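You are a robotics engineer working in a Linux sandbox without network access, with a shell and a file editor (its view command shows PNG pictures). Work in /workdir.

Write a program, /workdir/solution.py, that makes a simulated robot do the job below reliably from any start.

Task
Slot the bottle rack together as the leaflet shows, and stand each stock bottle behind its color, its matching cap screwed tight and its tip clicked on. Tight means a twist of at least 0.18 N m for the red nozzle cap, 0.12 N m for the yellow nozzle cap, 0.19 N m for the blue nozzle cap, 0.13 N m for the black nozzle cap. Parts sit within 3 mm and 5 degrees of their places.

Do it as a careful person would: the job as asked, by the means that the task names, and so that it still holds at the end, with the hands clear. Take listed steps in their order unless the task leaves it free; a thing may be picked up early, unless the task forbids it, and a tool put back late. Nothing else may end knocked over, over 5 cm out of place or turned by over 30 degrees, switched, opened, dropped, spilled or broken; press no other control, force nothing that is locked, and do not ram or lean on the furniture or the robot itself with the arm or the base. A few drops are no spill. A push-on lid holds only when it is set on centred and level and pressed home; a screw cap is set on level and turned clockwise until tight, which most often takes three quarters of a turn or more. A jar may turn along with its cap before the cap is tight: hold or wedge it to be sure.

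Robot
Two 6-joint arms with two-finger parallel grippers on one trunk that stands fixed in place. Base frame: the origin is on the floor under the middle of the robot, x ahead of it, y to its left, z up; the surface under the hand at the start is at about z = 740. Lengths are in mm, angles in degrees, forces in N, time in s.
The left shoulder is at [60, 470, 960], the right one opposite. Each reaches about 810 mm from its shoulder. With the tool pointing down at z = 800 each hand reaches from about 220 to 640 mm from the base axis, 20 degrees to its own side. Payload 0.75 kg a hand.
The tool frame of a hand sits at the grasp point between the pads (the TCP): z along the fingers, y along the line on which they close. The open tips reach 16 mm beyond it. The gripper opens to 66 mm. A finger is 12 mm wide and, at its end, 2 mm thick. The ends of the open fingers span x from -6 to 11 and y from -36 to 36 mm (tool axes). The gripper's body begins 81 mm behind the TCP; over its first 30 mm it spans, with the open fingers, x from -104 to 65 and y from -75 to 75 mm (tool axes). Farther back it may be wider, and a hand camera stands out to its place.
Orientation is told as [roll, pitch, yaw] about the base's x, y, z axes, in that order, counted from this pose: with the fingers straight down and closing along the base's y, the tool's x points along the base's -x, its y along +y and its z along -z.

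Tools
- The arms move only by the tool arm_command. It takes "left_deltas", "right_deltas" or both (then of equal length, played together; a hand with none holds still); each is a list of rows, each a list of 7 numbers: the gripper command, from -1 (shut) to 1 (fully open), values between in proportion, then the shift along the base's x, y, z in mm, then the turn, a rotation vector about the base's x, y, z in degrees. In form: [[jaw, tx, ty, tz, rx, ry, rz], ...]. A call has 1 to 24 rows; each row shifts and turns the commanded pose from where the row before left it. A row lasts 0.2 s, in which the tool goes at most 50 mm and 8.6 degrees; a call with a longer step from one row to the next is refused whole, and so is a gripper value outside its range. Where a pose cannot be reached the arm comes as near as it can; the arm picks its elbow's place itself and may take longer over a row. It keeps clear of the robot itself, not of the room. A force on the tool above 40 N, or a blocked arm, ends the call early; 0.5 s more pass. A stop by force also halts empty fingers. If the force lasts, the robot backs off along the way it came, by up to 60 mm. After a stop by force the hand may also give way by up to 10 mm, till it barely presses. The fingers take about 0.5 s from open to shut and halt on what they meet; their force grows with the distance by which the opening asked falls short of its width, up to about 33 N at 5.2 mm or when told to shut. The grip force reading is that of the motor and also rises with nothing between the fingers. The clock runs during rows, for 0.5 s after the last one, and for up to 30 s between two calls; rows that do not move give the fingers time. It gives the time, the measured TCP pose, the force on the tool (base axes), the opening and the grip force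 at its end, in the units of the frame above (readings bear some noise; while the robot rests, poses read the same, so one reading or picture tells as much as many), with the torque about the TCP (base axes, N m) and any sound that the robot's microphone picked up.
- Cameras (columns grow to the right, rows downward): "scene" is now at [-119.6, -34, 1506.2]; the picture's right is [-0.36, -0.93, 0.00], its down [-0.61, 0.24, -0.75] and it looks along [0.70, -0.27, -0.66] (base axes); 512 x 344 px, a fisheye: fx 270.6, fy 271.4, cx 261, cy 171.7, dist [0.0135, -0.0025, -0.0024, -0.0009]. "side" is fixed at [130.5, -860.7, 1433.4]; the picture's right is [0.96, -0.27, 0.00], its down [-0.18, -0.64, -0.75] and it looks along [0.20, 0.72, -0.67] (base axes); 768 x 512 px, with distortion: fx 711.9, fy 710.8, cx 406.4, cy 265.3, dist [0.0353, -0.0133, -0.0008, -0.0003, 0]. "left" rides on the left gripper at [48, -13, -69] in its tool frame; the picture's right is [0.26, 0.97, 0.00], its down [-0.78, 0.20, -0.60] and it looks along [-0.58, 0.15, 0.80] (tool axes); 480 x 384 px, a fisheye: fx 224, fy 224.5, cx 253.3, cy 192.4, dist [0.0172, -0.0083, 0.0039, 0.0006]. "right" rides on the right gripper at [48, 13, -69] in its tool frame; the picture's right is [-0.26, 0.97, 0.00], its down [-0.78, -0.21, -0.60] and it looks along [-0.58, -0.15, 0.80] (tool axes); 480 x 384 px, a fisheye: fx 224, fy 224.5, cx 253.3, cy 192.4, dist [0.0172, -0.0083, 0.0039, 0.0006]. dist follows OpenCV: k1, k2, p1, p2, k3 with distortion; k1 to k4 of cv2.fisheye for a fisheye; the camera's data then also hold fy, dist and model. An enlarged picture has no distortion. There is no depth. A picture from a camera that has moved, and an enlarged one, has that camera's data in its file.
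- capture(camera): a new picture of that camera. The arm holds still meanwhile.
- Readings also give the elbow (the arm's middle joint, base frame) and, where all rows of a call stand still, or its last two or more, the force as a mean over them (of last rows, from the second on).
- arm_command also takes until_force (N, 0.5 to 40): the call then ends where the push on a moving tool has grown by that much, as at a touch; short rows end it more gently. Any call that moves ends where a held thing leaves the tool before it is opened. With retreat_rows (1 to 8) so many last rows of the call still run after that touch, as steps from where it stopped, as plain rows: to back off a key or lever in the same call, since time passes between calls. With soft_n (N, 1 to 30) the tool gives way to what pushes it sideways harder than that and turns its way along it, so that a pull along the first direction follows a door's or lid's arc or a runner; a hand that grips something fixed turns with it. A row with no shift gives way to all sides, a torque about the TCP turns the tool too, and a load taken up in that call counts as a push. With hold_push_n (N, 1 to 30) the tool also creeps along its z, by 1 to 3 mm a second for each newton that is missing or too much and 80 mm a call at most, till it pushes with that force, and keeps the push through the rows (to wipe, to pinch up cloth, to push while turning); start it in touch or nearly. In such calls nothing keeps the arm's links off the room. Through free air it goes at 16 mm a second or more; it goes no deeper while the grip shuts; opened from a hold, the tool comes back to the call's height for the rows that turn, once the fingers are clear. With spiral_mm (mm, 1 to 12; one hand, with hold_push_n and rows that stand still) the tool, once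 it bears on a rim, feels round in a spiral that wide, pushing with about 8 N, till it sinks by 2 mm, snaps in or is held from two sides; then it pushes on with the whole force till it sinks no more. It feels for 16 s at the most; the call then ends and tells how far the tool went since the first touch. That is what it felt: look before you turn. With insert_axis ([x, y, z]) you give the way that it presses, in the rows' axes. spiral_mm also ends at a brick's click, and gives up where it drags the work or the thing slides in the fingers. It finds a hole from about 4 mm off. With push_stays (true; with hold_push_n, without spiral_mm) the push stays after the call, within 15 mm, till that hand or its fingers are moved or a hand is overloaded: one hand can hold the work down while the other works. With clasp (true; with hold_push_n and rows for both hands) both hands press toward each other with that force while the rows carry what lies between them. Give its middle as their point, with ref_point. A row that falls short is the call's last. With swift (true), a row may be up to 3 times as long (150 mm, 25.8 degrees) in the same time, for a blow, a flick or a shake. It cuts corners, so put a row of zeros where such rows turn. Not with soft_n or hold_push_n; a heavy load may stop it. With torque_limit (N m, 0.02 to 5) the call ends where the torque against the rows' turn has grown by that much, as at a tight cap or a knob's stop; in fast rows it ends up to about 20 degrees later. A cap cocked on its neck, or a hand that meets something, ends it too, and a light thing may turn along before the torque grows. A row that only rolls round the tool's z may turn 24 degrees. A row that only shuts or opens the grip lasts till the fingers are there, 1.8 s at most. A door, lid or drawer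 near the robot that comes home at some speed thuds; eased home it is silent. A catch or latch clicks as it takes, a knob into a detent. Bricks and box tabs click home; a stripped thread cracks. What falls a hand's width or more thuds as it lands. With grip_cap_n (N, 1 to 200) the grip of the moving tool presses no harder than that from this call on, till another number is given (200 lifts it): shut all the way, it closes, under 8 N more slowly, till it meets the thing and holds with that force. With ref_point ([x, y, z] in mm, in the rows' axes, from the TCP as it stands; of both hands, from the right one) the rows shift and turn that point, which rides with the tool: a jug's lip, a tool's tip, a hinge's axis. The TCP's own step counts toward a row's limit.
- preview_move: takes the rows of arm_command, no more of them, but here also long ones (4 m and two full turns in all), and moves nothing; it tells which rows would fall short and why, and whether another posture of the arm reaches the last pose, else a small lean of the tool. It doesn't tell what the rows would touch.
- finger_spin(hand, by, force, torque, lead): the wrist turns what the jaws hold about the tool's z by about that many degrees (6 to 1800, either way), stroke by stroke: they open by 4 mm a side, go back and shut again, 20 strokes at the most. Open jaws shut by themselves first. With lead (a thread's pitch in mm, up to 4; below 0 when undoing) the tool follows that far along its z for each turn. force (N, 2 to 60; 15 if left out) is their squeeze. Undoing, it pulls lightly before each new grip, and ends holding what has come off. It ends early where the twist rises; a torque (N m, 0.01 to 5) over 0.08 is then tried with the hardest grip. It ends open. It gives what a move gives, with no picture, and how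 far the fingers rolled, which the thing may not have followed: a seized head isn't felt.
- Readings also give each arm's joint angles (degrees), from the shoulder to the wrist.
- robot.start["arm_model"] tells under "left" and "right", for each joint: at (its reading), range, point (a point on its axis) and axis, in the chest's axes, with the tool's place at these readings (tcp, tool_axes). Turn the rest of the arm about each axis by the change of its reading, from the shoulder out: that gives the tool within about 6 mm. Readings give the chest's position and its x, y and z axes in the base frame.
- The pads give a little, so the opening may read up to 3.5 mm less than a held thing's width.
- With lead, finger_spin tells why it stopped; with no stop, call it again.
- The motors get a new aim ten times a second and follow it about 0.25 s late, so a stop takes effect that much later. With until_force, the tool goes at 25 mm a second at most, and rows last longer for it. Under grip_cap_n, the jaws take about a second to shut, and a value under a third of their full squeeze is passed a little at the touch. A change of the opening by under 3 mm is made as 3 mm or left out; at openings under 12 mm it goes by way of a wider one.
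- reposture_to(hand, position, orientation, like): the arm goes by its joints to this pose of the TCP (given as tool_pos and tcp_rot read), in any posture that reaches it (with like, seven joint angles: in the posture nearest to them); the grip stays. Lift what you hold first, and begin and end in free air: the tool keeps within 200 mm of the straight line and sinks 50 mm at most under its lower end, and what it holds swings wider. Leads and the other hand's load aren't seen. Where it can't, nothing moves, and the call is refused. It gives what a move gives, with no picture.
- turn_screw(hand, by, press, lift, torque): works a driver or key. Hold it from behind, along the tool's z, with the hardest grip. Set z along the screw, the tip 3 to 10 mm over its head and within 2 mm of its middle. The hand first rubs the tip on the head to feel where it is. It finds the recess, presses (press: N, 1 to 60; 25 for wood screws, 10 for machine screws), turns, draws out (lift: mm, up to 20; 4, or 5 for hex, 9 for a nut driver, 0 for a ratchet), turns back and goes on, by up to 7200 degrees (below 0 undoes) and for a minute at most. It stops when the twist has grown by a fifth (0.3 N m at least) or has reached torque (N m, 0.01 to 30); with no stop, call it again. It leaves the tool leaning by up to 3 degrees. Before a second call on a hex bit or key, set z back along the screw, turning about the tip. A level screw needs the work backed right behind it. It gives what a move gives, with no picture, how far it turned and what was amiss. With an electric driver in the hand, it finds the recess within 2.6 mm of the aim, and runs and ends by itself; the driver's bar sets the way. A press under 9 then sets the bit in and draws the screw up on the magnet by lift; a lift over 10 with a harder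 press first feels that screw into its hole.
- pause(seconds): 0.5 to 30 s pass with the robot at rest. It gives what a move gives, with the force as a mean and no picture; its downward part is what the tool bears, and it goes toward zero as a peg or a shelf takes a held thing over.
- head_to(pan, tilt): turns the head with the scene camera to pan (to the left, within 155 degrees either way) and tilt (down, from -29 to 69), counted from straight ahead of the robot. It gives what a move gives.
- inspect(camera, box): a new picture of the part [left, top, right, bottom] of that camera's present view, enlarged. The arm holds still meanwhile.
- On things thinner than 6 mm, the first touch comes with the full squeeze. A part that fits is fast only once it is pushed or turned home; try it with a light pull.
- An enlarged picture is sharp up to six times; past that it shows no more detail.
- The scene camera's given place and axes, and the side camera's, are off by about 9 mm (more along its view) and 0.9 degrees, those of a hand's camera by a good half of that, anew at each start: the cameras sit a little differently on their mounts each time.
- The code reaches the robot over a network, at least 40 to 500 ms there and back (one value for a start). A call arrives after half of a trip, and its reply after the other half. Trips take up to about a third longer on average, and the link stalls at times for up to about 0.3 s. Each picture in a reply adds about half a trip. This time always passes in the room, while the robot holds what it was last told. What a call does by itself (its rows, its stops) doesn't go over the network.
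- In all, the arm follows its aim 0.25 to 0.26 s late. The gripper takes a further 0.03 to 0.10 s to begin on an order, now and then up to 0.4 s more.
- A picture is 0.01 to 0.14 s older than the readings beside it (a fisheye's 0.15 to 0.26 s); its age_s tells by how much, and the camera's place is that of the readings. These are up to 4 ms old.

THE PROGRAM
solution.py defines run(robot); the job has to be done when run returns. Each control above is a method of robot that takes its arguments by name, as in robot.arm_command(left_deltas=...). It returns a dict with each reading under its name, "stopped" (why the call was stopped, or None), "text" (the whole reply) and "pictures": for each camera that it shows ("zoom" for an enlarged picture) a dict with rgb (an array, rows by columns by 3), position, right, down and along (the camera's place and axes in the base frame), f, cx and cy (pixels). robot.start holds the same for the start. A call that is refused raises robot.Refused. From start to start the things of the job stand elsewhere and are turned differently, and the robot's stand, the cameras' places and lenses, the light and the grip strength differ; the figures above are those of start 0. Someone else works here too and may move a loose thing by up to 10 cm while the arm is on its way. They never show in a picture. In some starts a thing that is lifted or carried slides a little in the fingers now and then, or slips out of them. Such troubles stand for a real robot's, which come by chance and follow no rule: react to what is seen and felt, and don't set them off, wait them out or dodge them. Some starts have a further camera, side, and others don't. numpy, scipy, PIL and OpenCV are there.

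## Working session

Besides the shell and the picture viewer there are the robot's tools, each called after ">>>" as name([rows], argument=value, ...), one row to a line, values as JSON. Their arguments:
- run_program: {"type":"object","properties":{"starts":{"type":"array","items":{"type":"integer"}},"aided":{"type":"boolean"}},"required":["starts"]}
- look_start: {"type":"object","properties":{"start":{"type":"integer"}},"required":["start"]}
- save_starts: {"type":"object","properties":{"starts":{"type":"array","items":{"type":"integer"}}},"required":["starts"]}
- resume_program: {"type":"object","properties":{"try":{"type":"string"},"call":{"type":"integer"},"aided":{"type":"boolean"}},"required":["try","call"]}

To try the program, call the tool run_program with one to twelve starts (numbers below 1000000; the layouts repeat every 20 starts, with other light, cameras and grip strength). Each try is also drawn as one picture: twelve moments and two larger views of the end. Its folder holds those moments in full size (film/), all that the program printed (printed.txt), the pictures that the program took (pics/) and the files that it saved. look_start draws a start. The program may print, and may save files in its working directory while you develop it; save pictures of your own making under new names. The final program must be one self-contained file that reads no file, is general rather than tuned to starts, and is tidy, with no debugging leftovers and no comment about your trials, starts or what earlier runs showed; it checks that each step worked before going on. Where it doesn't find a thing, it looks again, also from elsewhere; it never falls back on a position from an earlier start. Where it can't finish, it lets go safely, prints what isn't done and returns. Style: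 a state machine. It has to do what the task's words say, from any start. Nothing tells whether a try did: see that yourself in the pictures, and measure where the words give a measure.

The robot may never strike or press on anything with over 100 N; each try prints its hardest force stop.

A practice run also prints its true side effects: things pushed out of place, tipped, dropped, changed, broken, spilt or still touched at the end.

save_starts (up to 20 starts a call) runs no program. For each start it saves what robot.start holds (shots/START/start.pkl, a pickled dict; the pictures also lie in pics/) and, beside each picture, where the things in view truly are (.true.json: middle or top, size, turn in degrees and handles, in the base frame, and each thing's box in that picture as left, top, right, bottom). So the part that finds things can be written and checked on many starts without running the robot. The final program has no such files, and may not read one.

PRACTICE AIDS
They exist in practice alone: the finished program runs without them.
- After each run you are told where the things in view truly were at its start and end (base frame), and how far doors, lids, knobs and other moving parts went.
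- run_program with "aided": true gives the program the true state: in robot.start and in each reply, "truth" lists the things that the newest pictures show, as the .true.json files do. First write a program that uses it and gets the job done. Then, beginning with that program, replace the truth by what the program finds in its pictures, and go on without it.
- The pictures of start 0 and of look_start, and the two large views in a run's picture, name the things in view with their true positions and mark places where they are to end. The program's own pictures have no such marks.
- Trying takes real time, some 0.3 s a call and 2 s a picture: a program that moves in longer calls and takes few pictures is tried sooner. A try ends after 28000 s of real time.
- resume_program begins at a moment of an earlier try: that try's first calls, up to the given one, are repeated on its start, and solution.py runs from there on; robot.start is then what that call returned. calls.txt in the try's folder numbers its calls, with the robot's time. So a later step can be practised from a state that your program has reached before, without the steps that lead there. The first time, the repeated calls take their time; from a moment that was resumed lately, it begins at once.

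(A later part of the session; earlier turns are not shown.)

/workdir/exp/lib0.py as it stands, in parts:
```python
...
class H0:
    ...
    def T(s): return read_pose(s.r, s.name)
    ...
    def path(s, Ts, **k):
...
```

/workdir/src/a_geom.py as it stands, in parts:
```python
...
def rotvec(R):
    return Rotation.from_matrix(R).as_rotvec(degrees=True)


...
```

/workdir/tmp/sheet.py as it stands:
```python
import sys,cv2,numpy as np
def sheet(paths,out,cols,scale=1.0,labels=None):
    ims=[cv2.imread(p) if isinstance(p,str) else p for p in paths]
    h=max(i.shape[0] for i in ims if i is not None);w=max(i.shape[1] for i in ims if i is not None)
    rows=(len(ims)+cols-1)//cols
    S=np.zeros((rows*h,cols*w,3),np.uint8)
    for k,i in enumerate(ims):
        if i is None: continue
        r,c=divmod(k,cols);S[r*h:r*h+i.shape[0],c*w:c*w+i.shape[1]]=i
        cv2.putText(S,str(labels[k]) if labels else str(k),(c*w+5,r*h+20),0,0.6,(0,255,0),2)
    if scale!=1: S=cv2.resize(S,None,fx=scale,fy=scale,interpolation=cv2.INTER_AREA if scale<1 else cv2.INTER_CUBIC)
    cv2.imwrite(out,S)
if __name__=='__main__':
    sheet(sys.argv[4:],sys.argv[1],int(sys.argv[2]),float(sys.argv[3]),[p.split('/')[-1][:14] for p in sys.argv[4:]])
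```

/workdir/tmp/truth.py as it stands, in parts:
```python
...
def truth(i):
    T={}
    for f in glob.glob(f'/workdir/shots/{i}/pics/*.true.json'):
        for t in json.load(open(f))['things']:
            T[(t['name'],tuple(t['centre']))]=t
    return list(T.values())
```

```bash
cd /workdir && cat src/b_shapes.py src/c_vision.py
```

```text
# ---------------------------------------------------------------- solid models

PINE, WALNUT, RED, YELLOW, BLUE, BLACK, WHITE, TABLE, OPEN = range(9)
COLORS = {"red": RED, "yellow": YELLOW, "blue": BLUE, "black": BLACK}


class Faceted:
    """A union of convex pieces, with the straight edges that a camera can follow."""

    def __init__(self, material, pieces, edges, step=2.0):
        self.material = material
        width = max(len(piece) for piece in pieces)
        self.planes = np.array([list(piece) + [piece[0]] * (width - len(piece)) for piece in pieces], np.float32)
        points, tangents = [], []
        for a, b in edges:
            a, b = vec(*a), vec(*b)
            n = max(1, int(np.linalg.norm(b - a) / step))
            points += [a + (b - a) * (i + 0.5) / n for i in range(n)]
            tangents += [(b - a) / n] * n
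        self.points, self.tangents = np.array(points), np.array(tangents)
        corners = np.array(edges, float).reshape(-1, 3)
        self.middle = (corners.min(0) + corners.max(0)) / 2
        self.radius = np.linalg.norm(corners - self.middle, axis=1).max() + 2

    def outline(self, eye):
        return self.points, self.tangents

    def cast(self, eye, rays):
        """Distance to the first hit, and its material and normal."""
        normals = self.planes[..., :3]
        slope = (rays.astype(np.float32) @ normals.reshape(-1, 3).T).reshape(len(rays), *normals.shape[:2])
        slope[np.abs(slope) < 1e-7] = 1e-7
        t = (self.planes[..., 3] - normals @ eye).astype(np.float32) / slope
        entries = np.where(slope < 0, t, -np.inf)
        enter = entries.max(2)
        leave = np.where(slope > 0, t, np.inf).min(2)
        enter = np.where((enter < leave) & (enter > 0), enter, np.inf)
        rows, piece = np.arange(len(rays)), enter.argmin(1)
        return enter[rows, piece], np.full(len(rays), self.material), normals[piece, entries[rows, piece].argmax(1)]


def box_planes(low, high):
    return [(*(-np.eye(3)[k]), -low[k]) for k in range(3)] + [(*np.eye(3)[k], high[k]) for k in range(3)]


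def notched_plate(half, y, z, top=(), bottom=(), bevel=0.25):
    """Pieces and edges of a plate along x; each notch is (middle, width, depth)."""
    notches = sorted([(*n, True) for n in top] + [(*n, False) for n in bottom])
    pieces, start = [], -half
    for middle, width, depth, on_top in notches:
        pieces.append(box_planes((start, y[0], z[0]), (middle - width / 2, y[1], z[1])))
        low, high = (z[0], z[1] - depth) if on_top else (z[0] + depth, z[1])
        pieces.append(box_planes((middle - width / 2 - 1, y[0], low), (middle + width / 2 + 1, y[1], high)))
        start = middle + width / 2
    pieces.append(box_planes((start, y[0], z[0]), (half, y[1], z[1])))
    end, z0, z1 = half - bevel, z[0] + bevel, z[1] - bevel
    ring = [(-end, z0)]
    for middle, width, depth in sorted(bottom):
        w = width / 2 + bevel
        ring += [(middle - w, z0), (middle - w, z0 + depth), (middle + w, z0 + depth), (middle + w, z0)]
    ring += [(end, z0), (end, z1)]
    for middle, width, depth in sorted(top, reverse=True):
        w = width / 2 + bevel
        ring += [(middle + w, z1), (middle + w, z1 - depth), (middle - w, z1 - depth), (middle - w, z1)]
    ring.append((-end, z1))
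    faces = (y[0] + bevel, y[1] - bevel)
    edges = [((a[0], face, a[1]), (b[0], face, b[1])) for a, b in zip(ring, ring[1:] + ring[:1]) for face in faces]
    edges += [((x, faces[0], h), (x, faces[1], h)) for x, h in ring]
    return pieces, edges


class Turned:
    """A body of revolution about z. Each profile row is radius, height, the material up to
    the next row, and whether the circle there shows as an edge."""

    def __init__(self, profile, step=1.0):
        self.profile, self.step = profile, step
        table = np.array(profile, float)
        self.r0, self.z0, self.r1, self.z1 = table[:-1, 0], table[:-1, 1], table[1:, 0], table[1:, 1]
        self.materials = table[:-1, 2].astype(int)
        self.middle = vec(0, 0, (table[:, 1].min() + table[:, 1].max()) / 2)
        self.radius = np.hypot(table[:, 0], table[:, 1] - self.middle[2]).max() + 2
        points, tangents = [], []
        for r, z, _, shows in profile:
            if shows:
                n = int(2 * math.pi * r / step)
                a = np.arange(n) * 2 * math.pi / n
                points.append(np.c_[r * np.cos(a), r * np.sin(a), np.full(n, z)])
                tangents.append(np.c_[-np.sin(a), np.cos(a), np.zeros(n)] * step)
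        self.points, self.tangents = np.vstack(points), np.vstack(tangents)

    def outline(self, eye):
        points, tangents = [self.points], [self.tangents]
        bearing, distance = math.atan2(eye[1], eye[0]), math.hypot(eye[0], eye[1]) + 1e-9
        for r0, z0, r1, z1 in zip(self.r0, self.z0, self.r1, self.z1):
            if z1 - z0 < 0.5:
                continue
            grazing = (r0 + (r1 - r0) * (eye[2] - z0) / (z1 - z0)) / distance
            if abs(grazing) < 1:
                n = max(1, int(math.hypot(r1 - r0, z1 - z0) / self.step))
                for a in (bearing - math.acos(grazing), bearing + math.acos(grazing)):
                    low, high = vec(r0 * math.cos(a), r0 * math.sin(a), z0), vec(r1 * math.cos(a), r1 * math.sin(a), z1)
                    points.append(low + np.outer((np.arange(n) + 0.5) / n, high - low))
                    tangents.append(np.tile((high - low) / n, (n, 1)))
        return np.vstack(points), np.vstack(tangents)

    def cast(self, eye, rays):
        dr, dz = self.r1 - self.r0, self.z1 - self.z0
        dz = np.where(np.abs(dz) < 0.01, 0.01, dz)
        k = dr / dz
        base, rate = self.r0 + k * (eye[2] - self.z0), rays[:, 2:] * k
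        a = (rays[:, :2] ** 2).sum(1)[:, None] - rate ** 2
        b = (rays[:, :2] @ eye[:2])[:, None] - rate * base
        square = b * b - a * (eye[:2] @ eye[:2] - base ** 2)
        root = np.sqrt(np.maximum(square, 0))
        t = np.stack([-b - root, -b + root]) / np.where(np.abs(a) < 1e-12, 1e-12, a)
        share = (eye[2] + t * rays[:, 2:] - self.z0) / dz
        t = np.where((square > 0) & (share >= 0) & (share <= 1) & (t > 0), t, np.inf).min(0)
        part = t.argmin(1)
        t = t[np.arange(len(rays)), part]
        outward = eye[:2] + rays[:, :2] * np.where(np.isfinite(t), t, 0)[:, None]
        outward /= np.linalg.norm(outward, axis=1, keepdims=True) + 1e-9
        normal = np.c_[outward * dz[part, None], -dr[part]] / np.hypot(dr, dz)[part, None]
        return t, self.materials[part], normal


def hull_planes(points):
    return [(*row[:3], -row[3]) for row in np.unique(ConvexHull(points).equations.round(5), axis=0)]


@functools.lru_cache(maxsize=64)
def fingers_shape(opening, margin=0.0):
    """Both fingers in the tool's frame, fattened by `margin`."""
    pieces, edges = [], []
    for side in (-1, 1):
        def section(back):
            inner = opening / 2 - 0.2 + 0.09 * back
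            outer = inner + 1.15 + 0.303 * back
            near, far = 8.93 + 0.216 * back, -1.0 - 0.343 * back
            return [(x, side * y, FINGER_END - back) for x, y in ((near, inner), (far, inner), (far, outer), (near, outer))]

        end = section(0)
        pieces.append(hull_planes(end + section(66)))
        pieces.append(hull_planes([(x, side * (opening / 2 + y), z) for y in (4.5, 27)
                                   for x, z in ((18, -27), (30, -41), (33.5, -48), (30, -56), (24, -80), (-24, -80), (-24, -45))]))
        edges += [(end[0], end[1]), (end[3], section(30)[3]), (end[1], section(52)[1])]
    shape = Faceted(BLACK, [[(*p[:3], p[3] + margin) for p in piece] for piece in pieces], edges, step=1.0)
    shape.middle, shape.radius = vec(0, 0, -30), 200.0
    return shape


FINGER_END, FINGER_MIDDLE = 16.0, 4.0
PITCH, SLOT, HALF_SPAN = 57.0, 6.8, 28.5
FLOOR_TOP, GROOVE_FLOOR, RACK_TOP = 12.0, 9.0, 62.0
STATIONS = [PITCH * k for k in range(-2, 3)]
DIVIDER_HEIGHT, RAIL_HEIGHT, BOTTLE_HEIGHT, CAP_HEIGHT, TIP_HEIGHT = 53.0, 50.0, 102.5, 33.5, 18.7


def rack_base_shape():
    floor = notched_plate(132, (-48, 48), (0, FLOOR_TOP), top=[(x, SLOT, FLOOR_TOP - GROOVE_FLOOR) for x in STATIONS])
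    wall = notched_plate(132, (HALF_SPAN - 3, HALF_SPAN + 3), (FLOOR_TOP, RACK_TOP), top=[(x, SLOT, 25.7) for x in STATIONS])
    return Faceted(PINE, floor[0] + wall[0], floor[1] + wall[1])


def bottle_shape(c):
    return Turned([(0, 0, WHITE, 0), (21.5, 0, WHITE, 0), (23.5, 2, WHITE, 0), (23.5, 12, c, 1), (23.5, 76, WHITE, 1),
                   (23.5, 81, WHITE, 0), (20.5, 86, WHITE, 0), (12.8, 90, WHITE, 0), (12.8, BOTTLE_HEIGHT, WHITE, 0),
                   (11.9, BOTTLE_HEIGHT, BLACK, 1), (0, BOTTLE_HEIGHT - 0.1, BLACK, 0)])


def cap_shape(c):
    return Turned([(0, 0, c, 0), (16.2, 0, c, 1), (16.2, 13, c, 1), (7.2, 13, c, 0), (4.6, 18.5, c, 0), (3, 18.5, c, 0),
                   (3, 27, c, 0), (1.7, CAP_HEIGHT, c, 1), (0, CAP_HEIGHT, c, 0)], step=0.6)


def tip_shape(c):
    return Turned([(0, 0, c, 0), (6.25, 0, c, 1), (6.25, 15, c, 0), (5.6, 17, c, 0), (4.2, TIP_HEIGHT - 0.2, c, 1),
                   (0, TIP_HEIGHT, c, 0)], step=0.5)


BASE = rack_base_shape()
DIVIDER = Faceted(WALNUT, *notched_plate(44, (-3, 3), (0, DIVIDER_HEIGHT), [(-HALF_SPAN, SLOT, 28)], [(HALF_SPAN, SLOT, 28.3)]), step=1.0)
RAIL = Faceted(PINE, *notched_plate(132, (-3, 3), (0, RAIL_HEIGHT), bottom=[(x, SLOT, 24.5) for x in STATIONS]), step=1.5)
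BOTTLE = {name: bottle_shape(c) for name, c in COLORS.items()}
CAP = {name: cap_shape(c) for name, c in COLORS.items()}
TIP = {name: tip_shape(c) for name, c in COLORS.items()}


# ---------------------------------------------------------------- pictures

class View:
    """One picture with its lens; T is the camera's place as the robot reports it."""

    def __init__(self, picture, cast=(0.0, 0.0)):
        self.rgb = np.ascontiguousarray(picture["rgb"])
        self.height, self.width = self.rgb.shape[:2]
        u, _, vt = np.linalg.svd(np.c_[picture["right"], picture["down"], picture["along"]])
        self.T = pose(picture["position"], u @ vt)
        self.focal = vec(picture["f"], picture.get("fy", picture["f"]))
        self.centre = vec(picture["cx"], picture["cy"])
        self.fisheye = picture.get("model") == "fisheye"
        self.dist = np.array(picture["dist"], float) if self.fisheye else None
        smooth = cv2.GaussianBlur(self.rgb.astype(np.float32), (0, 0), 0.6)
        red, green, blue = np.moveaxis(np.log(smooth + 8), 2, 0)
        light = (red + green + blue) / 3
        self.level = float(np.percentile(light[::3, ::3], 90))
        self.features = np.dstack([red - green - cast[0], blue - green - cast[1], light - self.level]).astype(np.float32)
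        self.tones = smooth

    def bent(self, theta):
        s = theta * theta
        k = self.dist
        return theta * (1 + s * (k[0] + s * (k[1] + s * (k[2] + s * k[3]))))

    def project(self, P):
        """Pixels of points given in the camera's frame."""
        if self.fisheye:
            r = np.hypot(P[..., 0], P[..., 1]) + 1e-9
            scale = self.bent(np.minimum(np.arctan2(r, P[..., 2]), 1.5)) / r
        else:
            scale = 1 / np.maximum(P[..., 2], 1e-3)
        return P[..., :2] * scale[..., None] * self.focal + self.centre

    def rays(self, uv):
        xy = (np.asarray(uv, float) - self.centre) / self.focal
        r = np.hypot(xy[..., 0], xy[..., 1]) + 1e-9
        theta = np.arctan(r)
        if self.fisheye:
            theta = r.copy()
            for _ in range(4):
                theta += r - self.bent(theta)
        return np.concatenate([xy * (np.sin(theta) / r)[..., None], np.cos(theta)[..., None]], -1)

    def shows(self, uv, margin=3):
        inside = (uv[..., 0] >= margin) & (uv[..., 0] < self.width - margin)
        inside &= (uv[..., 1] >= margin) & (uv[..., 1] < self.height - margin)
        if self.fisheye and self.width < 500:
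            inside &= np.linalg.norm(uv - self.centre, axis=-1) < 228 - margin
        return inside

    def sample(self, image, uv):
        grid = uv.reshape(-1, uv.shape[-2], 2).astype(np.float32)
        out = cv2.remap(image, grid[..., 0], grid[..., 1], cv2.INTER_LINEAR, borderMode=cv2.BORDER_REPLICATE)
        return out.reshape(*uv.shape[:-1], -1)

    @property
    def odds(self):
        if not hasattr(self, "_odds"):
            self._odds = material_odds(self.features)
        return self._odds

    def odds_at(self, uv, material):
        u = np.clip(np.rint(uv[..., 0]).astype(int), 0, self.width - 1)
        v = np.clip(np.rint(uv[..., 1]).astype(int), 0, self.height - 1)
        return self.odds[v, u, material]


# Mean and spread of each material in log(red/green), log(blue/green) and log brightness.
PALETTE = np.array([
    [0.20, -0.33, -0.30, 0.09, 0.13, 0.40],
    [0.40, -0.22, -1.10, 0.12, 0.13, 0.40],
    [1.15, 0.00, -0.95, 0.35, 0.18, 0.50],
    [0.20, -1.40, -0.70, 0.15, 0.50, 0.50],
    [-0.55, 0.70, -0.80, 0.25, 0.30, 0.50],
    [0.00, 0.00, -1.70, 0.10, 0.10, 0.45],
    [0.01, -0.02, -0.15, 0.04, 0.06, 0.35],
    [-0.08, 0.07, -0.35, 0.04, 0.05, 0.30]], np.float32)


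def material_odds(features):
    """For each pixel, the chance of each material."""
    out = np.empty(features.shape[:2] + (len(PALETTE),), np.float32)
    for k, row in enumerate(PALETTE):
        misfit = (((features - row[:3]) / row[3:]) ** 2).sum(-1)
        out[..., k] = (1 + misfit / 6) ** -4.5 / row[3:].prod()
    return out / out.sum(-1, keepdims=True)


def colour_cast(picture):
    """The camera's tint, taken from the bright, nearly grey pixels."""
    view = View(picture)
    a, b, light = view.features[view.tones.max(-1) < 250].T
    bright = light > np.percentile(light, 80)
    tint = vec(0.03, -0.05)
    for reach in (0.2, 0.12, 0.06):
        grey = bright & (np.hypot(a - tint[0], b - tint[1]) < reach)
        if grey.sum() > 50:
            tint = vec(np.median(a[grey]), np.median(b[grey]))
    return tint


# ---------------------------------------------------------------- fitting models to pictures

class Body:
    """Rigidly joined shapes at the pose T. `spread` is the doubt about that pose, in mm and
    degrees along the base axes, or None for a body that only hides others."""

    def __init__(self, parts, T, spread=None, rides=False):
        self.parts = parts if isinstance(parts, list) else [(parts, np.eye(4))]
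        self.T, self.rides = T.copy(), rides
        self.spread = None if spread is None else np.array(spread, float)
        self.seen, self.agreement, self.doubt = 0, 0.0, None


def trace(bodies, eye, rays):
    """Distance, material, normal and body index of what each ray meets first."""
    depth, material = np.full(len(rays), np.inf), np.full(len(rays), OPEN)
    normal, owner = np.zeros((len(rays), 3)), np.full(len(rays), -1)
    for index, body in enumerate(bodies):
        for shape, place in body.parts:
            T = body.T @ place
            to_middle = apply(T, shape.middle) - eye
            gap = to_middle @ to_middle - shape.radius ** 2
            near = np.flatnonzero(rays @ to_middle > math.sqrt(gap)) if gap > 0 else np.arange(len(rays))
            if len(near):
                t, m, n = shape.cast(apply(inv(T), eye), rays[near] @ T[:3, :3])
                first = t < depth[near]
                hit = near[first]
                depth[hit], material[hit], normal[hit], owner[hit] = t[first], m[first], n[first] @ T[:3, :3].T, index
    return depth, material, normal, owner


def visible_edges(view, camera, bodies, index, spacing=4.0, most=700):
    """Points of a body's edges that the view shows, with the materials on their two sides."""
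    body, eye, to_camera = bodies[index], camera[:3, 3], inv(camera)
    points, tangents = [], []
    for shape, place in body.parts:
        T = body.T @ place
        p, t = shape.outline(apply(inv(T), eye))
        points.append(apply(T, p))
        tangents.append(t @ T[:3, :3].T)
    P, tangent = np.vstack(points), np.vstack(tangents)
    local = apply(to_camera, P)
    uv = view.project(local)
    along = view.project(apply(to_camera, P + tangent)) - uv
    length = np.linalg.norm(along, axis=1) + 1e-9
    share = np.minimum(length / spacing, 1) * view.shows(uv) * (local[:, 2] > 5)
    share *= min(1, 2 * most / max(share.sum(), 1))
    keep = np.flatnonzero(np.diff(np.floor(np.r_[0, np.cumsum(share)])) > 0)
    P, uv = P[keep], uv[keep]
    across = np.c_[-along[keep, 1], along[keep, 0]] / length[keep, None]
    distance = np.linalg.norm(P - eye, axis=1)
    reach = np.maximum(1.3, 0.75 * view.focal[0] / distance)[:, None]
    rays = view.rays(np.vstack([uv - reach * across, uv + reach * across])) @ camera[:3, :3].T
    depth, material, normal, owner = (a.reshape(2, len(P), *a.shape[1:]) for a in trace(bodies, eye, rays))
    on_body = (owner == index) & (np.abs(depth - distance) < 12)
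    clear = (depth > distance - 1.5) | (on_body & (depth > distance - 6))
    crease = (material[0] != material[1]) | ((normal[0] * normal[1]).sum(-1) < 0.6)
    ends = rays.reshape(2, len(P), 3) * np.minimum(depth, 1e4)[..., None]
    crease |= (np.abs(((ends[0] - ends[1]) * normal).sum(-1)) > 1.5).any(0)
    good = on_body.any(0) & clear.all(0) & crease
    return {"local": apply(inv(body.T), P[good]), "across": across[good], "material": material[:, good],
            "rise": normal[1, good, 2] - normal[0, good, 2]}


def edge_evidence(view, uv, edges, reach):
    """How much each offset along the normals looks like the expected edge."""
    across, (left, right) = edges["across"], edges["material"]
    offsets = np.arange(-reach - 3, reach + 3.5)
    line = uv[:, None] + offsets[:, None] * across[:, None]
    sideways = across[:, None, ::-1] * (1, -1)
    tones = sum(view.sample(view.tones, line + k * sideways) for k in (-1, 0, 1)) / 3
    change = (tones[:, 4:-2] - tones[:, 2:-4]) / ((tones[:, 5:-1] + tones[:, 1:-5]) / 2 + 12)
    light = change.mean(-1)
    strength = np.sqrt(light ** 2 + 2.0 * ((change - light[..., None]) ** 2).sum(-1))
    steep = np.linalg.norm(tones[:, 4:-2] - tones[:, 2:-4], axis=-1)

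    def fits(own, other):
        chance = view.odds_at(line, np.minimum(np.where(own == OPEN, other, own), TABLE)[:, None])
        return np.where((own == OPEN)[:, None], 1 - chance, chance)

    before, after = fits(left, right), fits(right, left)
    sides = (0.06 + (before[:, :-6] + before[:, 1:-5]) / 2) * (0.06 + (after[:, 6:] + after[:, 5:-1]) / 2)
    same = (left == right)[:, None]
    wrong_way = same & (np.abs(edges["rise"]) > 0.6)[:, None] & (light * edges["rise"][:, None] < 0)
    score = sides * np.where(wrong_way, 0.3, 1.0) * strength / (strength + 0.12) * np.where(same, 0.7, 1.0)
    peak = np.zeros_like(steep, bool)
    peak[:, 1:-1] = (steep[:, 1:-1] >= steep[:, :-2]) & (steep[:, 1:-1] > steep[:, 2:])
    peak &= (strength > 0.03) & view.shows(line[:, 3:-3], 2)
    curve = np.ones_like(steep)
    curve[:, 1:-1] = 2 * steep[:, 1:-1] - steep[:, :-2] - steep[:, 2:]
    place = offsets[3:-3] + np.gradient(steep, axis=1) / np.maximum(curve, 1e-6)
    return np.where(peak, score, 0.0), np.where(peak, place, 0.0)


def skew_rows(gradient, arm):
    """Derivative of gradient . dP for a shift (mm) and a turn (degrees) with lever `arm`."""
    return np.c_[gradient, np.radians(np.cross(arm, gradient))]


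def nudged(T, step, pivot):
    R = turn(step[3:])
    return pose(pivot + R @ (T[:3, 3] - pivot) + step[:3], R @ T[:3, :3])


def deviation(T, reference):
    return np.r_[T[:3, 3] - reference[:3, 3], rotvec(T[:3, :3] @ reference[:3, :3].T)]


def refine(views, camera, bodies, camera_doubt=None, reaches=(8, 4, 2.5), anchors=None, noise=1.0):
    """Moves the camera and the free bodies until their edges lie on those in the views.
    Returns the camera's pose and covariance; each free body gets its pose and a verdict."""
    free = [k for k, body in enumerate(bodies) if body.spread is not None]
    anchors = anchors or [camera] + [bodies[k].T for k in free]
    size = 6 * (len(free) + 1)
    prior = np.zeros((size, size))
    prior[:6, :6] = np.eye(6) * 1e6 if camera_doubt is None else np.linalg.inv(camera_doubt)
    for slot, k in enumerate(free, 1):
        spread = bodies[k].spread
        block = np.diag(spread ** -2.0) if spread.ndim == 1 else np.linalg.inv(spread)
        prior[6 * slot:6 * slot + 6, 6 * slot:6 * slot + 6] = block
    normal = prior
    for reach in reaches:
        found = []
        for k in free:
            bodies[k].seen, bodies[k].agreement = 0, 0.0
        for view in views:
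            zoom = max(1.0, view.focal[0] / 400) if len(views) > 1 else 1.0
            for slot, k in enumerate(free, 1):
                edges = visible_edges(view, camera, bodies, k)
                if len(edges["local"]):
                    uv = view.project(apply(inv(camera) @ bodies[k].T, edges["local"]))
                    found.append((view, zoom, slot, edges, uv, *edge_evidence(view, uv, edges, math.ceil(reach * zoom) + 1)))
        for width in reach * vec(0.6, 0.45, 0.3, 0.25):
            normal = prior.copy()
            poses = [camera] + [bodies[k].T for k in free]
            offset = np.concatenate([deviation(T, anchor) for T, anchor in zip(poses, anchors)])
            pull = -prior @ offset
            verdicts = []
            for view, zoom, slot, edges, uv, score, place in found:
                body, across = bodies[free[slot - 1]], edges["across"]
                P = apply(body.T, edges["local"])
                local = apply(inv(camera), P)
                now = view.project(local)
                miss = place - ((now - uv) * across).sum(1)[:, None]
                weight = score * np.exp(-0.5 * (miss / (width * zoom)) ** 2)
                rows, best = np.arange(len(P)), weight.argmax(1)
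                miss, trust = miss[rows, best], weight[rows, best] / (weight.sum(1) + 0.08)
                verdicts.append((body, len(P), ((np.abs(miss) < 1.5 * zoom) & (score[rows, best] > 0.1)).sum()))
                gradient = np.stack([((view.project(local + 0.01 * e) - now) * across).sum(1) for e in np.eye(3)], 1)
                gradient = gradient @ camera[:3, :3].T / 0.01
                J = np.zeros((len(P), size))
                J[:, 6 * slot:6 * slot + 6] = skew_rows(gradient, P - body.T[:3, 3])
                if not body.rides:
                    J[:, :6] = -skew_rows(gradient, P - camera[:3, 3])
                w = trust / (noise * zoom * max(1.0, width)) ** 2
                normal += (J.T * w) @ J
                pull += (J.T * w) @ miss
            step = np.linalg.solve(normal, pull)
            for slot, k in enumerate(free, 1):
                bodies[k].T = nudged(bodies[k].T, step[6 * slot:6 * slot + 6], bodies[k].T[:3, 3])
            moved = nudged(camera, step[:6], camera[:3, 3])
            carry = moved @ inv(camera)
            for k, body in enumerate(bodies):
                if body.rides:
                    body.T = carry @ body.T
                    if k in free:
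                        anchors[free.index(k) + 1] = carry @ anchors[free.index(k) + 1]
            camera = moved
        for body, count, matched in verdicts:
            body.agreement = (body.agreement * body.seen + matched) / (body.seen + count)
            body.seen += count
    covariance = np.linalg.inv(normal)
    for slot, k in enumerate(free, 1):
        bodies[k].doubt = covariance[6 * slot:6 * slot + 6, 6 * slot:6 * slot + 6]
    return camera, covariance[:6, :6]


def patches(view, camera, bodies, indices, count=260):
    """Points just inside the outlines of some bodies (sign 1) and just outside (sign -1)."""
    points, materials, signs = [], [], []
    for k in indices:
        edges = visible_edges(view, camera, bodies, k)
        P = apply(bodies[k].T, edges["local"])
        if not len(P):
            continue
        uv, distance = view.project(apply(inv(camera), P)), np.linalg.norm(P - camera[:3, 3], axis=1)
        scale = np.maximum(view.focal[0] / distance, 1.0)[:, None]
        for side in (-1, 1):
            for mm in (1.5, 5.0):
                rays = view.rays(uv + side * mm * scale * edges["across"]) @ camera[:3, :3].T
                depth, material, _, owner = trace(bodies, camera[:3, 3], rays)
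                own = edges["material"][int(side < 0)]
                inside = (owner == k) & (material != WHITE)
                outside = (owner < 0) & (own != OPEN) & (own != WHITE)
                use = inside | outside
                points.append((camera[:3, 3] + rays * np.where(inside, depth, distance)[:, None])[use])
                materials.append(np.where(inside, material, own)[use])
                signs.append(np.where(inside, 1.0, -1.0)[use])
    if not points or not sum(map(len, points)):
        return np.zeros((0, 3)), np.zeros(0, int), np.zeros(0)
    points, materials, signs = np.vstack(points), np.concatenate(materials), np.concatenate(signs)
    keep = np.random.default_rng(0).permutation(len(points))[:count]
    return points[keep], materials[keep], signs[keep]


def search(view, camera, marks, pivot, doubt, rounds=5, tries=900):
    """The shift and turn about `pivot`, drawn from the covariance `doubt`, that best lays the
    marks on their colours; and the share of marks that then agree."""
    points, materials, signs = marks
    if len(points) < 8:
        return np.zeros(6), 0.0
    rng = np.random.default_rng(1)
    weights = np.where(signs > 0, 1 / max((signs > 0).sum(), 1), -1 / max((signs < 0).sum(), 1))
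    root, inverse = np.linalg.cholesky(doubt), np.linalg.inv(doubt)
    parents, scale = np.zeros((1, 6)), 1.0
    for _ in range(rounds):
        steps = parents[rng.integers(len(parents), size=tries)] + scale * rng.standard_normal((tries, 6)) @ root.T
        steps[:len(parents)] = parents
        R = Rotation.from_rotvec(steps[:, 3:], degrees=True).as_matrix()
        moved = (points - pivot) @ R.transpose(0, 2, 1) + (pivot + steps[:, None, :3] - camera[:3, 3])
        uv = view.project((moved @ camera[:3, :3]).astype(np.float32))
        agree = np.where(view.shows(uv, 0), view.odds_at(uv, materials), 0.3) @ weights
        order = np.argsort(-agree + 0.004 * ((steps @ inverse) * steps).sum(1))
        parents, scale = steps[order[:10]], scale * 0.45
    return parents[0], float(agree[order[0]])
```

```bash
cd /workdir && cat exp/lib0.py exp/e4.py tmp/env.py tmp/draw.py tmp/truth.py
```

```text
import pickle, time
class H0:
    def __init__(s, robot, name):
        s.robot, s.name = robot, name
        s.chain = Chain(robot.start['arm_model'][name], vec(0,0,960)) if 'arm_model' in robot.start else None
        s.r = robot.start; s.cmd = read_pose(s.r, name); s.jaw = 1.0; s.log=[]
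    def T(s): return read_pose(s.r, s.name)
    def q(s): return read_joints(s.r, s.name)
    def path(s, Ts, **k):
        rows=[]; c=s.cmd
        for T in Ts:
            rows.append([s.jaw, *map(float,T[:3,3]-c[:3,3]), *map(float,rotvec(T[:3,:3]@c[:3,:3].T))]); c=T
        for i in range(0,len(rows),24):
            s.r = s.robot.arm_command(**{s.name+'_deltas': rows[i:i+24]}, **k)
        s.cmd=c
        s.log.append((s.cmd.copy(), {k:v for k,v in s.r.items() if k.startswith(s.name) or k in('clock','stopped')}))
        return s.r
    def go(s, T, step=40, still=0, **k):
        d=T[:3,3]-s.cmd[:3,3]; w=rotvec(T[:3,:3]@s.cmd[:3,:3].T)
        n=max(1,int(np.ceil(max(np.linalg.norm(d)/step, np.linalg.norm(w)/8))))
        return s.path([pose(s.cmd[:3,3]+d*(i+1)/n, turn(w*(i+1)/n)@s.cmd[:3,:3]) for i in range(n)]+[T]*still, **k)
    def repost(s, T):
        s.r = s.robot.reposture_to(hand=s.name, position=[float(x) for x in T[:3,3]], orientation=[float(x) for x in pose_angles(T)]); s.cmd=T
        s.log.append((s.cmd.copy(), {k:v for k,v in s.r.items() if k.startswith(s.name) or k in('clock','stopped')}))
        return s.r
def run(robot):
    L=H0(robot,'left'); R=H0(robot,'right'); shots=[]
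    def shot(h, tag):
        p=robot.capture(camera=h.name)['pictures'][h.name]
        shots.append((tag,h.name,p,dict(h.r,pictures=None),h.cmd.copy()))
    B=[t for t in robot.start['truth'] if 'base' in t['name']][0]; c=vec(*B['centre'][:2],0)
    rng=np.random.default_rng(0)
    L.repost(pose((300,450,1000),tool_rotation(-20))); R.repost(pose((300,-450,1000),tool_rotation(20)))
    for h in (L,R):
        az=heading(c-h.chain.shoulder); n=0
        while n<16:
            yaw=az+rng.uniform(-150,150); Rr=rot_z(az+rng.uniform(-40,40)); Rr=Rr@rot_y(-rng.choice([0,0,15,35]))@Rr.T@tool_rotation(yaw)
            T=pose(c+vec(rng.uniform(-50,50),rng.uniform(-50,50),rng.uniform(880,940))+Rr[:,0]*-30-vec(*Rr[:2,2],0)*110,Rr)
            q=h.chain.solve(T)
            if q is None or q[2]<30 or abs(q[5])>160 or q[4]<20 or abs(q[3])>70: continue
            n+=1; q1=h.chain.solve(h.cmd); k=int(np.abs((q-q1)/[4,4,4,7,7,7]).max())+1
            h.path([h.chain.forward(q1+(q-q1)*(i+1)/k) for i in range(k)]+[T]); shot(h,'far')
            if n%4==0:
                for sg in (1,-1):
                    h.path([h.chain.forward(q+sg*2),h.chain.forward(q+sg*2),h.chain.forward(q+sg*.5),T,T]); shot(h,'back%d'%sg)
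        h.repost(pose((300,450*-h.chain.side,1000),tool_rotation(20*h.chain.side)))
    pickle.dump((B,robot.start,shots),open('e4.pkl','wb')); print(time.time())
import sys,pickle,glob,time,os; sys.path.insert(0,'/workdir/tmp')
for f in sorted(glob.glob('/workdir/src/[a-y]_*.py')): exec(compile(open(f).read(),f,'exec'))
exec(open('/workdir/tmp/draw.py').read())
from sheet import sheet
from truth import truth
np.set_printoptions(precision=2,suppress=True,linewidth=200)
def overlay(view,camera,bodies,k=2,crop=None,col=None):
    im=cv2.resize(view.rgb[:,:,::-1],None,fx=k,fy=k,interpolation=cv2.INTER_CUBIC)
    for i,b in enumerate(bodies):
        if b.spread is None: continue
        e=visible_edges(view,camera,bodies,i)
        if not len(e['local']): continue
        uv=view.project(apply(inv(camera)@b.T,e['local']))
        sc,pl=edge_evidence(view,uv,e,3); ok=((sc>0.1)&(abs(pl)<1.5)).any(1)
        for (u,v),o in zip((uv+.5)*k-.5,ok): cv2.circle(im,(int(round(u)),int(round(v))),1,(0,255,0) if o else (255,0,255),-1)
    return im
def ortho(view,camera,T,origin,ex,ey,xr,yr,k=6,tick=10):
    xs=np.arange(xr[0],xr[1],1/k); ys=np.arange(yr[1],yr[0],-1/k)
    P=np.array(origin,float)+xs[None,:,None]*np.array(ex,float)+ys[:,None,None]*np.array(ey,float)
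    uv=view.project(apply(inv(camera)@T,P)).astype(np.float32)
    im=cv2.remap(view.rgb[:,:,::-1].copy(),uv[...,0],uv[...,1],cv2.INTER_CUBIC)
    for x in np.arange(math.ceil(xr[0]/tick)*tick,xr[1],tick):
        for y in np.arange(math.ceil(yr[0]/tick)*tick,yr[1],tick):
            u,v=int((x-xr[0])*k),int((yr[1]-y)*k); cv2.circle(im,(u,v),1,(0,255,0),-1)
        cv2.putText(im,'%g'%x,(u-8,10),0,0.35,(0,255,0),1)
    for y in np.arange(math.ceil(yr[0]/tick)*tick,yr[1],tick): cv2.putText(im,'%g'%y,(0,int((yr[1]-y)*k)+3),0,0.35,(0,255,0),1)
    return im
import json
def load(path):
    p=json.load(open(path[:-4]+'.json')); p['rgb']=cv2.imread(path)[:,:,::-1].copy(); return p
def fitdims(make,params,steps,cases,rounds=3):
    """cases: list of (view,camera,T list). make(params)->list of shapes"""
    def total(par,keep=False):
        S=make(**par); tot=0;n=0
        for c in cases:
            v,cam,Ts,occ=c
            bs=[Body(S,T,[.01]*6 if len(Ts)==1 else [1,1,.01,.01,.01,1]) for T in Ts]+occ
            cam,_=refine([v],cam,bs,np.diag([10,10,10,3,3,3.])**2,reaches=(3,))
            if keep: c[1]=cam; c[2]=[b.T for b in bs[:len(Ts)]]
            for i in range(len(Ts)):
                e=visible_edges(v,cam,bs,i,spacing=3,most=3000)
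                if not len(e['local']): continue
                sc,pl=edge_evidence(v,v.project(apply(inv(cam)@bs[i].T,e['local'])),e,4)
                tot+=(sc*np.exp(-.5*(pl/1.0)**2)).max(1).sum()-0.12*len(sc); n+=len(sc)
        return tot
    best=total(params,True)
    for r in range(rounds):
        for k,st in steps.items():
            for sg in (1,-1):
                moved=False
                while True:
                    p=dict(params); p[k]+=sg*st/2**r; t=total(p)
                    if t>best: params=p; best=t; total(p,True); moved=True
                    else: break
                if moved: break
        print(round(best,1),{k:round(v,2) for k,v in params.items()},flush=True)
    return params
import json,glob,numpy as np
def truth(i):
    T={}
    for f in glob.glob(f'/workdir/shots/{i}/pics/*.true.json'):
        for t in json.load(open(f))['things']:
            T[(t['name'],tuple(t['centre']))]=t
    return list(T.values())
```

View /workdir/start0/pics/000_scene.png

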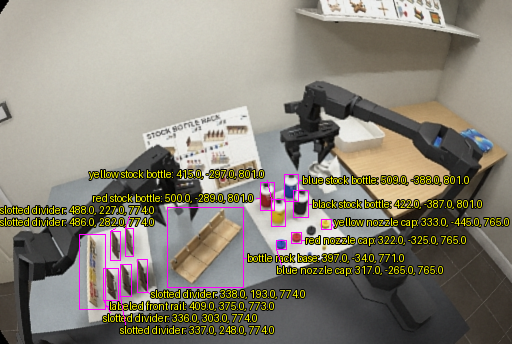

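View /workdir/start0/pics/000_side.png

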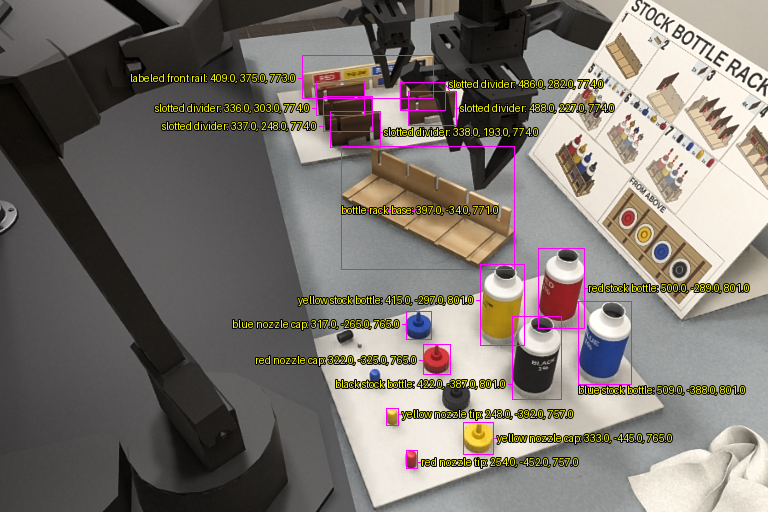

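```bash
cd /workdir && cat tmp/t6.py tmp/t4.py tmp/sheet.py; ls runs/009_start13/pics | head -20; ls runs/009_start13; ls shots/0/pics; python -c "
import sys; sys.path.insert(0,'tmp')
from truth import truth
for t in truth(0): print(t)
"
```

```text
exec(open('/workdir/tmp/env.py').read())
from scipy.optimize import least_squares
from scipy.spatial import ConvexHull
names=['xa','xb','ka','kb','toe','t0','kt','gap','ktb']; p0=np.array([5.5,-5.5,.33,.38,.04,1.2,.36,0.,.36])
def verts(p,side,op,L):
    xa,xb,ka,kb,toe,t0,kt,gap,ktb=p; V=[]
    for d in (0,L):
        yi=op/2+gap+toe*d
        V+=[(xa+ka*d,side*yi,16-d),(xb-kb*d,side*yi,16-d),(xb-kb*d,side*(yi+t0+ktb*d),16-d),(xa+ka*d,side*(yi+t0+kt*d),16-d)]
    return np.array(V)
ED=[(0,1),(0,3),(3,7),(1,5)]
def pts(p,op):
    A=[];B=[]
    for side in (-1,1):
        for (i,j),n,L in zip(ED,(6,1,24,30),(1,1,30,52)):
            V=verts(p,side,op,L); f=(np.arange(n)+.7)/(n+.4); A.append(V[i]+np.outer(f,V[j]-V[i])); B.append(np.tile(unit(V[j]-V[i]),(n,1)))
    return np.vstack(A),np.vstack(B)
def solid(p,op):
    pcs=[];
    for side in (-1,1): pcs.append([tuple(e[:3])+(-e[3],) for e in ConvexHull(verts(p,side,op,62)).equations])
    return Faceted(BLACK,pcs,[((-30,-60,-50),(30,60,16))])
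cases=[]
S=pickle.load(open('/workdir/runs/007_start6/e3.pkl','rb'))[:6]
nom={h:np.mean([inv(read_pose(s,h))@View(s['pictures'][h]).T for s in [pickle.load(open(f'shots/{i}/start.pkl','rb')) for i in range(20)]],0) for h in ('left','right')}
print(nom['left'][:3].round(4).tolist(),nom['right'][:3].round(4).tolist())
for h in nom: u,_,vt=np.linalg.svd(nom[h][:3,:3]); nom[h][:3,:3]=u@vt
keys=[]
for i in range(20):
    s=pickle.load(open(f'shots/{i}/start.pkl','rb'))
    for h in ('left','right'):
        keys.append((i,h)); cases.append((len(keys)-1,View(s['pictures'][h],colour_cast(s['pictures'][h])),s[h+'_opening'],1))
for t,c,p,r in S: cases.append((keys.index((6,'left')),View(p),r['left_opening'],3))
M=np.zeros((len(keys),6)); cam=lambda k,m: nudged(nom[keys[k][1]],m,nom[keys[k][1]][:3,3])
p=p0.copy()
# coarse
for k,v,op,w in cases[:40]:
    sh=solid(p,op); A,B=pts(p,op); sh.points,sh.tangents=A,B*2; b=Body(sh,np.eye(4),[.01]*6); c=cam(k,M[k])
    s,q=search(v,c,patches(v,c,[b],[0]),c[:3,3],np.diag([3.5,3.5,3.5,.4,.4,.4])**2,rounds=6); M[k]=deviation(inv(nudged(np.eye(4),s,c[:3,3]))@c,c)
for it,reach in enumerate([10,8,5,3,3,2]):
    obs=[]
    for k,v,op,w in cases:
        A,B=pts(p,op); c=cam(k,M[k]); uv=v.project(apply(inv(c),A)); al=v.project(apply(inv(c),A+B))-uv; n=np.c_[-al[:,1],al[:,0]]/np.linalg.norm(al,axis=1)[:,None]
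        b=Body(solid(p,op),np.eye(4)); m=[trace([b],c[:3,3],v.rays(uv+sg*2*n)@c[:3,:3].T)[1] for sg in (-1,1)]
        ok=(m[0]!=m[1])&v.shows(uv)
        if op<30: ok&=(A[:,2]>-8)
        sc,pl=edge_evidence(v,uv,dict(across=n,material=np.array(m),rise=np.zeros(len(n))),reach)
        bi=(sc*np.exp(-.5*(pl/reach)**2)).argmax(1); r=np.arange(len(n)); ok&=sc[r,bi]>0.4
        obs.append((ok,uv+pl[r,bi][:,None]*n,n))
    def res(x):
        pp=x[:9]; MM=x[9:].reshape(-1,6); R=[]; cache={}
        for (k,v,op,w),(ok,tg,n) in zip(cases,obs):
            if op not in cache: cache[op]=pts(pp,op)[0]
            R.append((((v.project(apply(inv(cam(k,MM[k])),cache[op]))-tg)*n).sum(1)*w**.5)[ok])
        return np.concatenate(R+[(MM/[3,3,3,.35,.35,.35]).ravel()*.5,(pp-p0)/[3,3,.2,.2,.1,1,.2,2,.01]*.5])
    from scipy.sparse import lil_matrix
    n=len(res(np.r_[p,M.ravel()])); sp=lil_matrix((n,9+M.size)); sp[:,:9]=1; r0=0
    for (k,v,op,w),(ok,_,_) in zip(cases,obs): sp[r0:r0+ok.sum(),9+6*k:15+6*k]=1; r0+=ok.sum()
    for j in range(M.size): sp[r0+j,9+j]=1
    o=least_squares(res,np.r_[p,M.ravel()],loss='soft_l1',f_scale=.5,jac_sparsity=sp,max_nfev=25,x_scale='jac'); p=o.x[:9]; M=o.x[9:].reshape(-1,6)
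    print(dict(zip(names,p.round(3).tolist())),np.median(abs(o.fun[:r0])).round(2),r0,flush=True)
print(M.mean(0),M.std(0)); print(M[keys.index((6,'left'))],M[keys.index((6,'right'))]); print(M[:8])
exec(open('/workdir/tmp/env.py').read())
p=load('runs/003_start6/pics/008_zoom.png'); v=View(p,colour_cast(p))
def bottle(c,l0=12,l1=76,sh=82,nz=92,nr=13,H=106,R=23.5):
    return Turned([(0,0,WHITE,0),(R-2,0,WHITE,0),(R,2,WHITE,0),(R,l0,c,1),(R,l1,WHITE,1),(R,sh,WHITE,0),(R-3,sh+6,WHITE,0),(nr,nz,WHITE,0),(nr,H,WHITE,1),(nr-1,H,WHITE,0),(0,H-.1,WHITE,0)])
def cap(c,R=16.4,h=13,br=6.5,bh=17,n0=3,n1=2,H=34):
    return Turned([(0,0,c,0),(R,0,c,1),(R,h,c,1),(br,h,c,0),(n0,bh,c,0),(n1,H,c,1),(0,H,c,0)])
def tip(c,R=6.5,H=19,s=15,tr=3.5):
    return Turned([(0,0,c,0),(R,0,c,1),(R,s,c,0),((R+tr)/2+.7,(s+H)/2+.7,c,0),(tr,H,c,1),(0,H,c,0)])
O=[(bottle(RED),574,-116),(bottle(YELLOW),472,-115),(bottle(BLUE),574,-216),(bottle(BLACK),478,-196),(cap(RED),394,-135),(cap(YELLOW),394,-255),(cap(BLUE),395,-75),(cap(BLACK),394,-195),(tip(RED),314,-254),(tip(YELLOW),314,-194),(tip(BLACK),315,-74)]
bs=[Body(s,pose((x,y,748)),[.5,.5,.01,.01,.01,.01]) for s,x,y in O]
m=patches(v,v.T,bs,range(len(bs)),600); s,q=search(v,v.T,m,v.T[:3,3],np.diag([9,9,9,1,1,1.])**2,rounds=8); cam=inv(nudged(np.eye(4),s,v.T[:3,3]))@v.T
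cam,cov=refine([v],cam,bs,np.diag([10,10,10,1,1,1.])**2); print([round(b.agreement,2) for b in bs])
def side(k,xr,yr,z,tick):
    d=bs[k].T[:3,3]-cam[:3,3]; ex=unit(np.cross(d,UP)); return ortho(v,cam,bs[k].T,(0,0,0),ex,UP,xr,yr,z,tick)
a=[side(0,(-30,30),(-25,125),5,10),side(6,(-25,25),(-17,45.5),12,5),side(9,(-12,12),(-8,23.25),24,2)]
cv2.imwrite('tmp/s1.png',np.hstack([x[:748] for x in a]))
cv2.imwrite('tmp/s2.png',overlay(v,cam,bs)[80:900]); d=unit(bs[6].T[:3,3]-cam[:3,3]); print(math.degrees(math.asin(d[2])))
import sys,cv2,numpy as np
def sheet(paths,out,cols,scale=1.0,labels=None):
    ims=[cv2.imread(p) if isinstance(p,str) else p for p in paths]
    h=max(i.shape[0] for i in ims if i is not None);w=max(i.shape[1] for i in ims if i is not None)
    rows=(len(ims)+cols-1)//cols
    S=np.zeros((rows*h,cols*w,3),np.uint8)
    for k,i in enumerate(ims):
        if i is None: continue
        r,c=divmod(k,cols);S[r*h:r*h+i.shape[0],c*w:c*w+i.shape[1]]=i
        cv2.putText(S,str(labels[k]) if labels else str(k),(c*w+5,r*h+20),0,0.6,(0,255,0),2)
    if scale!=1: S=cv2.resize(S,None,fx=scale,fy=scale,interpolation=cv2.INTER_AREA if scale<1 else cv2.INTER_CUBIC)
    cv2.imwrite(out,S)
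if __name__=='__main__':
    sheet(sys.argv[4:],sys.argv[1],int(sys.argv[2]),float(sys.argv[3]),[p.split('/')[-1][:14] for p in sys.argv[4:]])
000_left.json
000_left.png
000_right.json
000_right.png
000_scene.json
000_scene.png
000_side.json
000_side.png
005_left.json
005_left.png
007_left.json
007_left.png
011_left.json
011_left.png
015_left.json
015_left.png
017_left.json
017_left.png
020_left.json
020_left.png
calls.txt
film
film.png
pics
printed.txt
solution.py
000_left.json
000_left.png
000_left.true.json
000_right.json
000_right.png
000_right.true.json
000_scene.json
000_scene.png
000_scene.true.json
000_side.json
000_side.png
000_side.true.json
{'name': 'bottle rack base', 'centre': [397.0, -34.0, 771.0], 'size': [264.0, 96.0, 62.0], 'yaw': -54.0, 'tilt': 0, 'foot_top_z': [740.0, 802.0], 'box': [105, 35, 308, 159]}
{'name': 'labeled front rail', 'centre': [409.0, 375.0, 773.0], 'size': [264.0, 6.0, 50.0], 'yaw': 1.0, 'tilt': 0, 'foot_top_z': [748.0, 798.0], 'box': [380, 93, 471, 227]}
{'name': 'slotted divider', 'centre': [336.0, 303.0, 774.0], 'size': [6.0, 88.0, 53.0], 'yaw': -89.0, 'tilt': 0, 'foot_top_z': [748.0, 801.0], 'box': [395, 96, 448, 166]}
{'name': 'slotted divider', 'centre': [337.0, 248.0, 774.0], 'size': [6.0, 88.0, 53.0], 'yaw': -89.0, 'tilt': 0, 'foot_top_z': [748.0, 801.0], 'box': [371, 85, 428, 159]}
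{'name': 'slotted divider', 'centre': [338.0, 193.0, 774.0], 'size': [6.0, 88.0, 53.0], 'yaw': -89.0, 'tilt': 0, 'foot_top_z': [748.0, 801.0], 'box': [343, 73, 401, 150]}
{'name': 'slotted divider', 'centre': [486.0, 282.0, 774.0], 'size': [6.0, 88.0, 53.0], 'yaw': -89.0, 'tilt': 0, 'foot_top_z': [748.0, 801.0], 'box': [365, 174, 390, 210]}
{'name': 'slotted divider', 'centre': [488.0, 227.0, 774.0], 'size': [6.0, 88.0, 53.0], 'yaw': -89.0, 'tilt': 0, 'foot_top_z': [748.0, 801.0], 'box': [343, 168, 366, 196]}
{'name': 'red stock bottle', 'centre': [500.0, -289.0, 801.0], 'size': [47.0, 47.0, 106.0], 'yaw': -85.0, 'tilt': 0, 'foot_top_z': [748.0, 854.0], 'box': [22, 140, 71, 177]}
{'name': 'yellow stock bottle', 'centre': [415.0, -297.0, 801.0], 'size': [47.0, 47.0, 106.0], 'yaw': -85.0, 'tilt': 0, 'foot_top_z': [748.0, 854.0], 'box': [-3, 91, 62, 152]}
{'name': 'blue stock bottle', 'centre': [509.0, -388.0, 801.0], 'size': [47.0, 47.0, 106.0], 'yaw': -85.0, 'tilt': 0, 'foot_top_z': [748.0, 854.0], 'box': [-5, 140, 37, 177]}
{'name': 'black stock bottle', 'centre': [422.0, -387.0, 801.0], 'size': [47.0, 47.0, 106.0], 'yaw': 175.0, 'tilt': 0, 'foot_top_z': [748.0, 854.0], 'box': [-2, 97, 25, 143]}
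{'name': 'red nozzle cap', 'centre': [322.0, -325.0, 765.0], 'size': [33.0, 33.0, 34.0], 'yaw': -85.0, 'tilt': 0, 'foot_top_z': [748.0, 782.0], 'box': [11, 35, 47, 78]}
{'name': 'red nozzle tip', 'centre': [254.0, -452.0, 757.0], 'size': [13.0, 13.0, 19.0], 'yaw': -85.0, 'tilt': 0, 'foot_top_z': [748.0, 767.0]}
{'name': 'yellow nozzle cap', 'centre': [333.0, -445.0, 765.0], 'size': [33.0, 33.0, 34.0], 'yaw': -85.0, 'tilt': 0, 'foot_top_z': [748.0, 782.0]}
{'name': 'yellow nozzle tip', 'centre': [248.0, -392.0, 757.0], 'size': [13.0, 13.0, 19.0], 'yaw': -85.0, 'tilt': 0, 'foot_top_z': [748.0, 767.0]}
{'name': 'blue nozzle cap', 'centre': [317.0, -265.0, 765.0], 'size': [33.0, 33.0, 34.0], 'yaw': -85.0, 'tilt': 0, 'foot_top_z': [748.0, 782.0], 'box': [35, 29, 73, 70]}
```

```bash
cd /workdir && python - <<'E'
s=open('exp/lib0.py').read()
s=s.replace("""        for T in Ts:
            rows.append([s.jaw, *map(float,T[:3,3]-c[:3,3]), *map(float,rotvec(T[:3,:3]@c[:3,:3].T))]); c=T
""","""        for T in Ts:
            d=T[:3,3]-c[:3,3]; w=rotvec(T[:3,:3]@c[:3,:3].T); n=int(max(np.linalg.norm(d)/49,np.linalg.norm(w)/8.5))+1
            rows+=[[s.jaw, *map(float,d/n), *map(float,w/n)]]*n; c=T
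""")
open('exp/lib0.py','w').write(s)
E
cat src/a_geom.py exp/lib0.py exp/e4.py > solution.py
```

```text
(no output)
```

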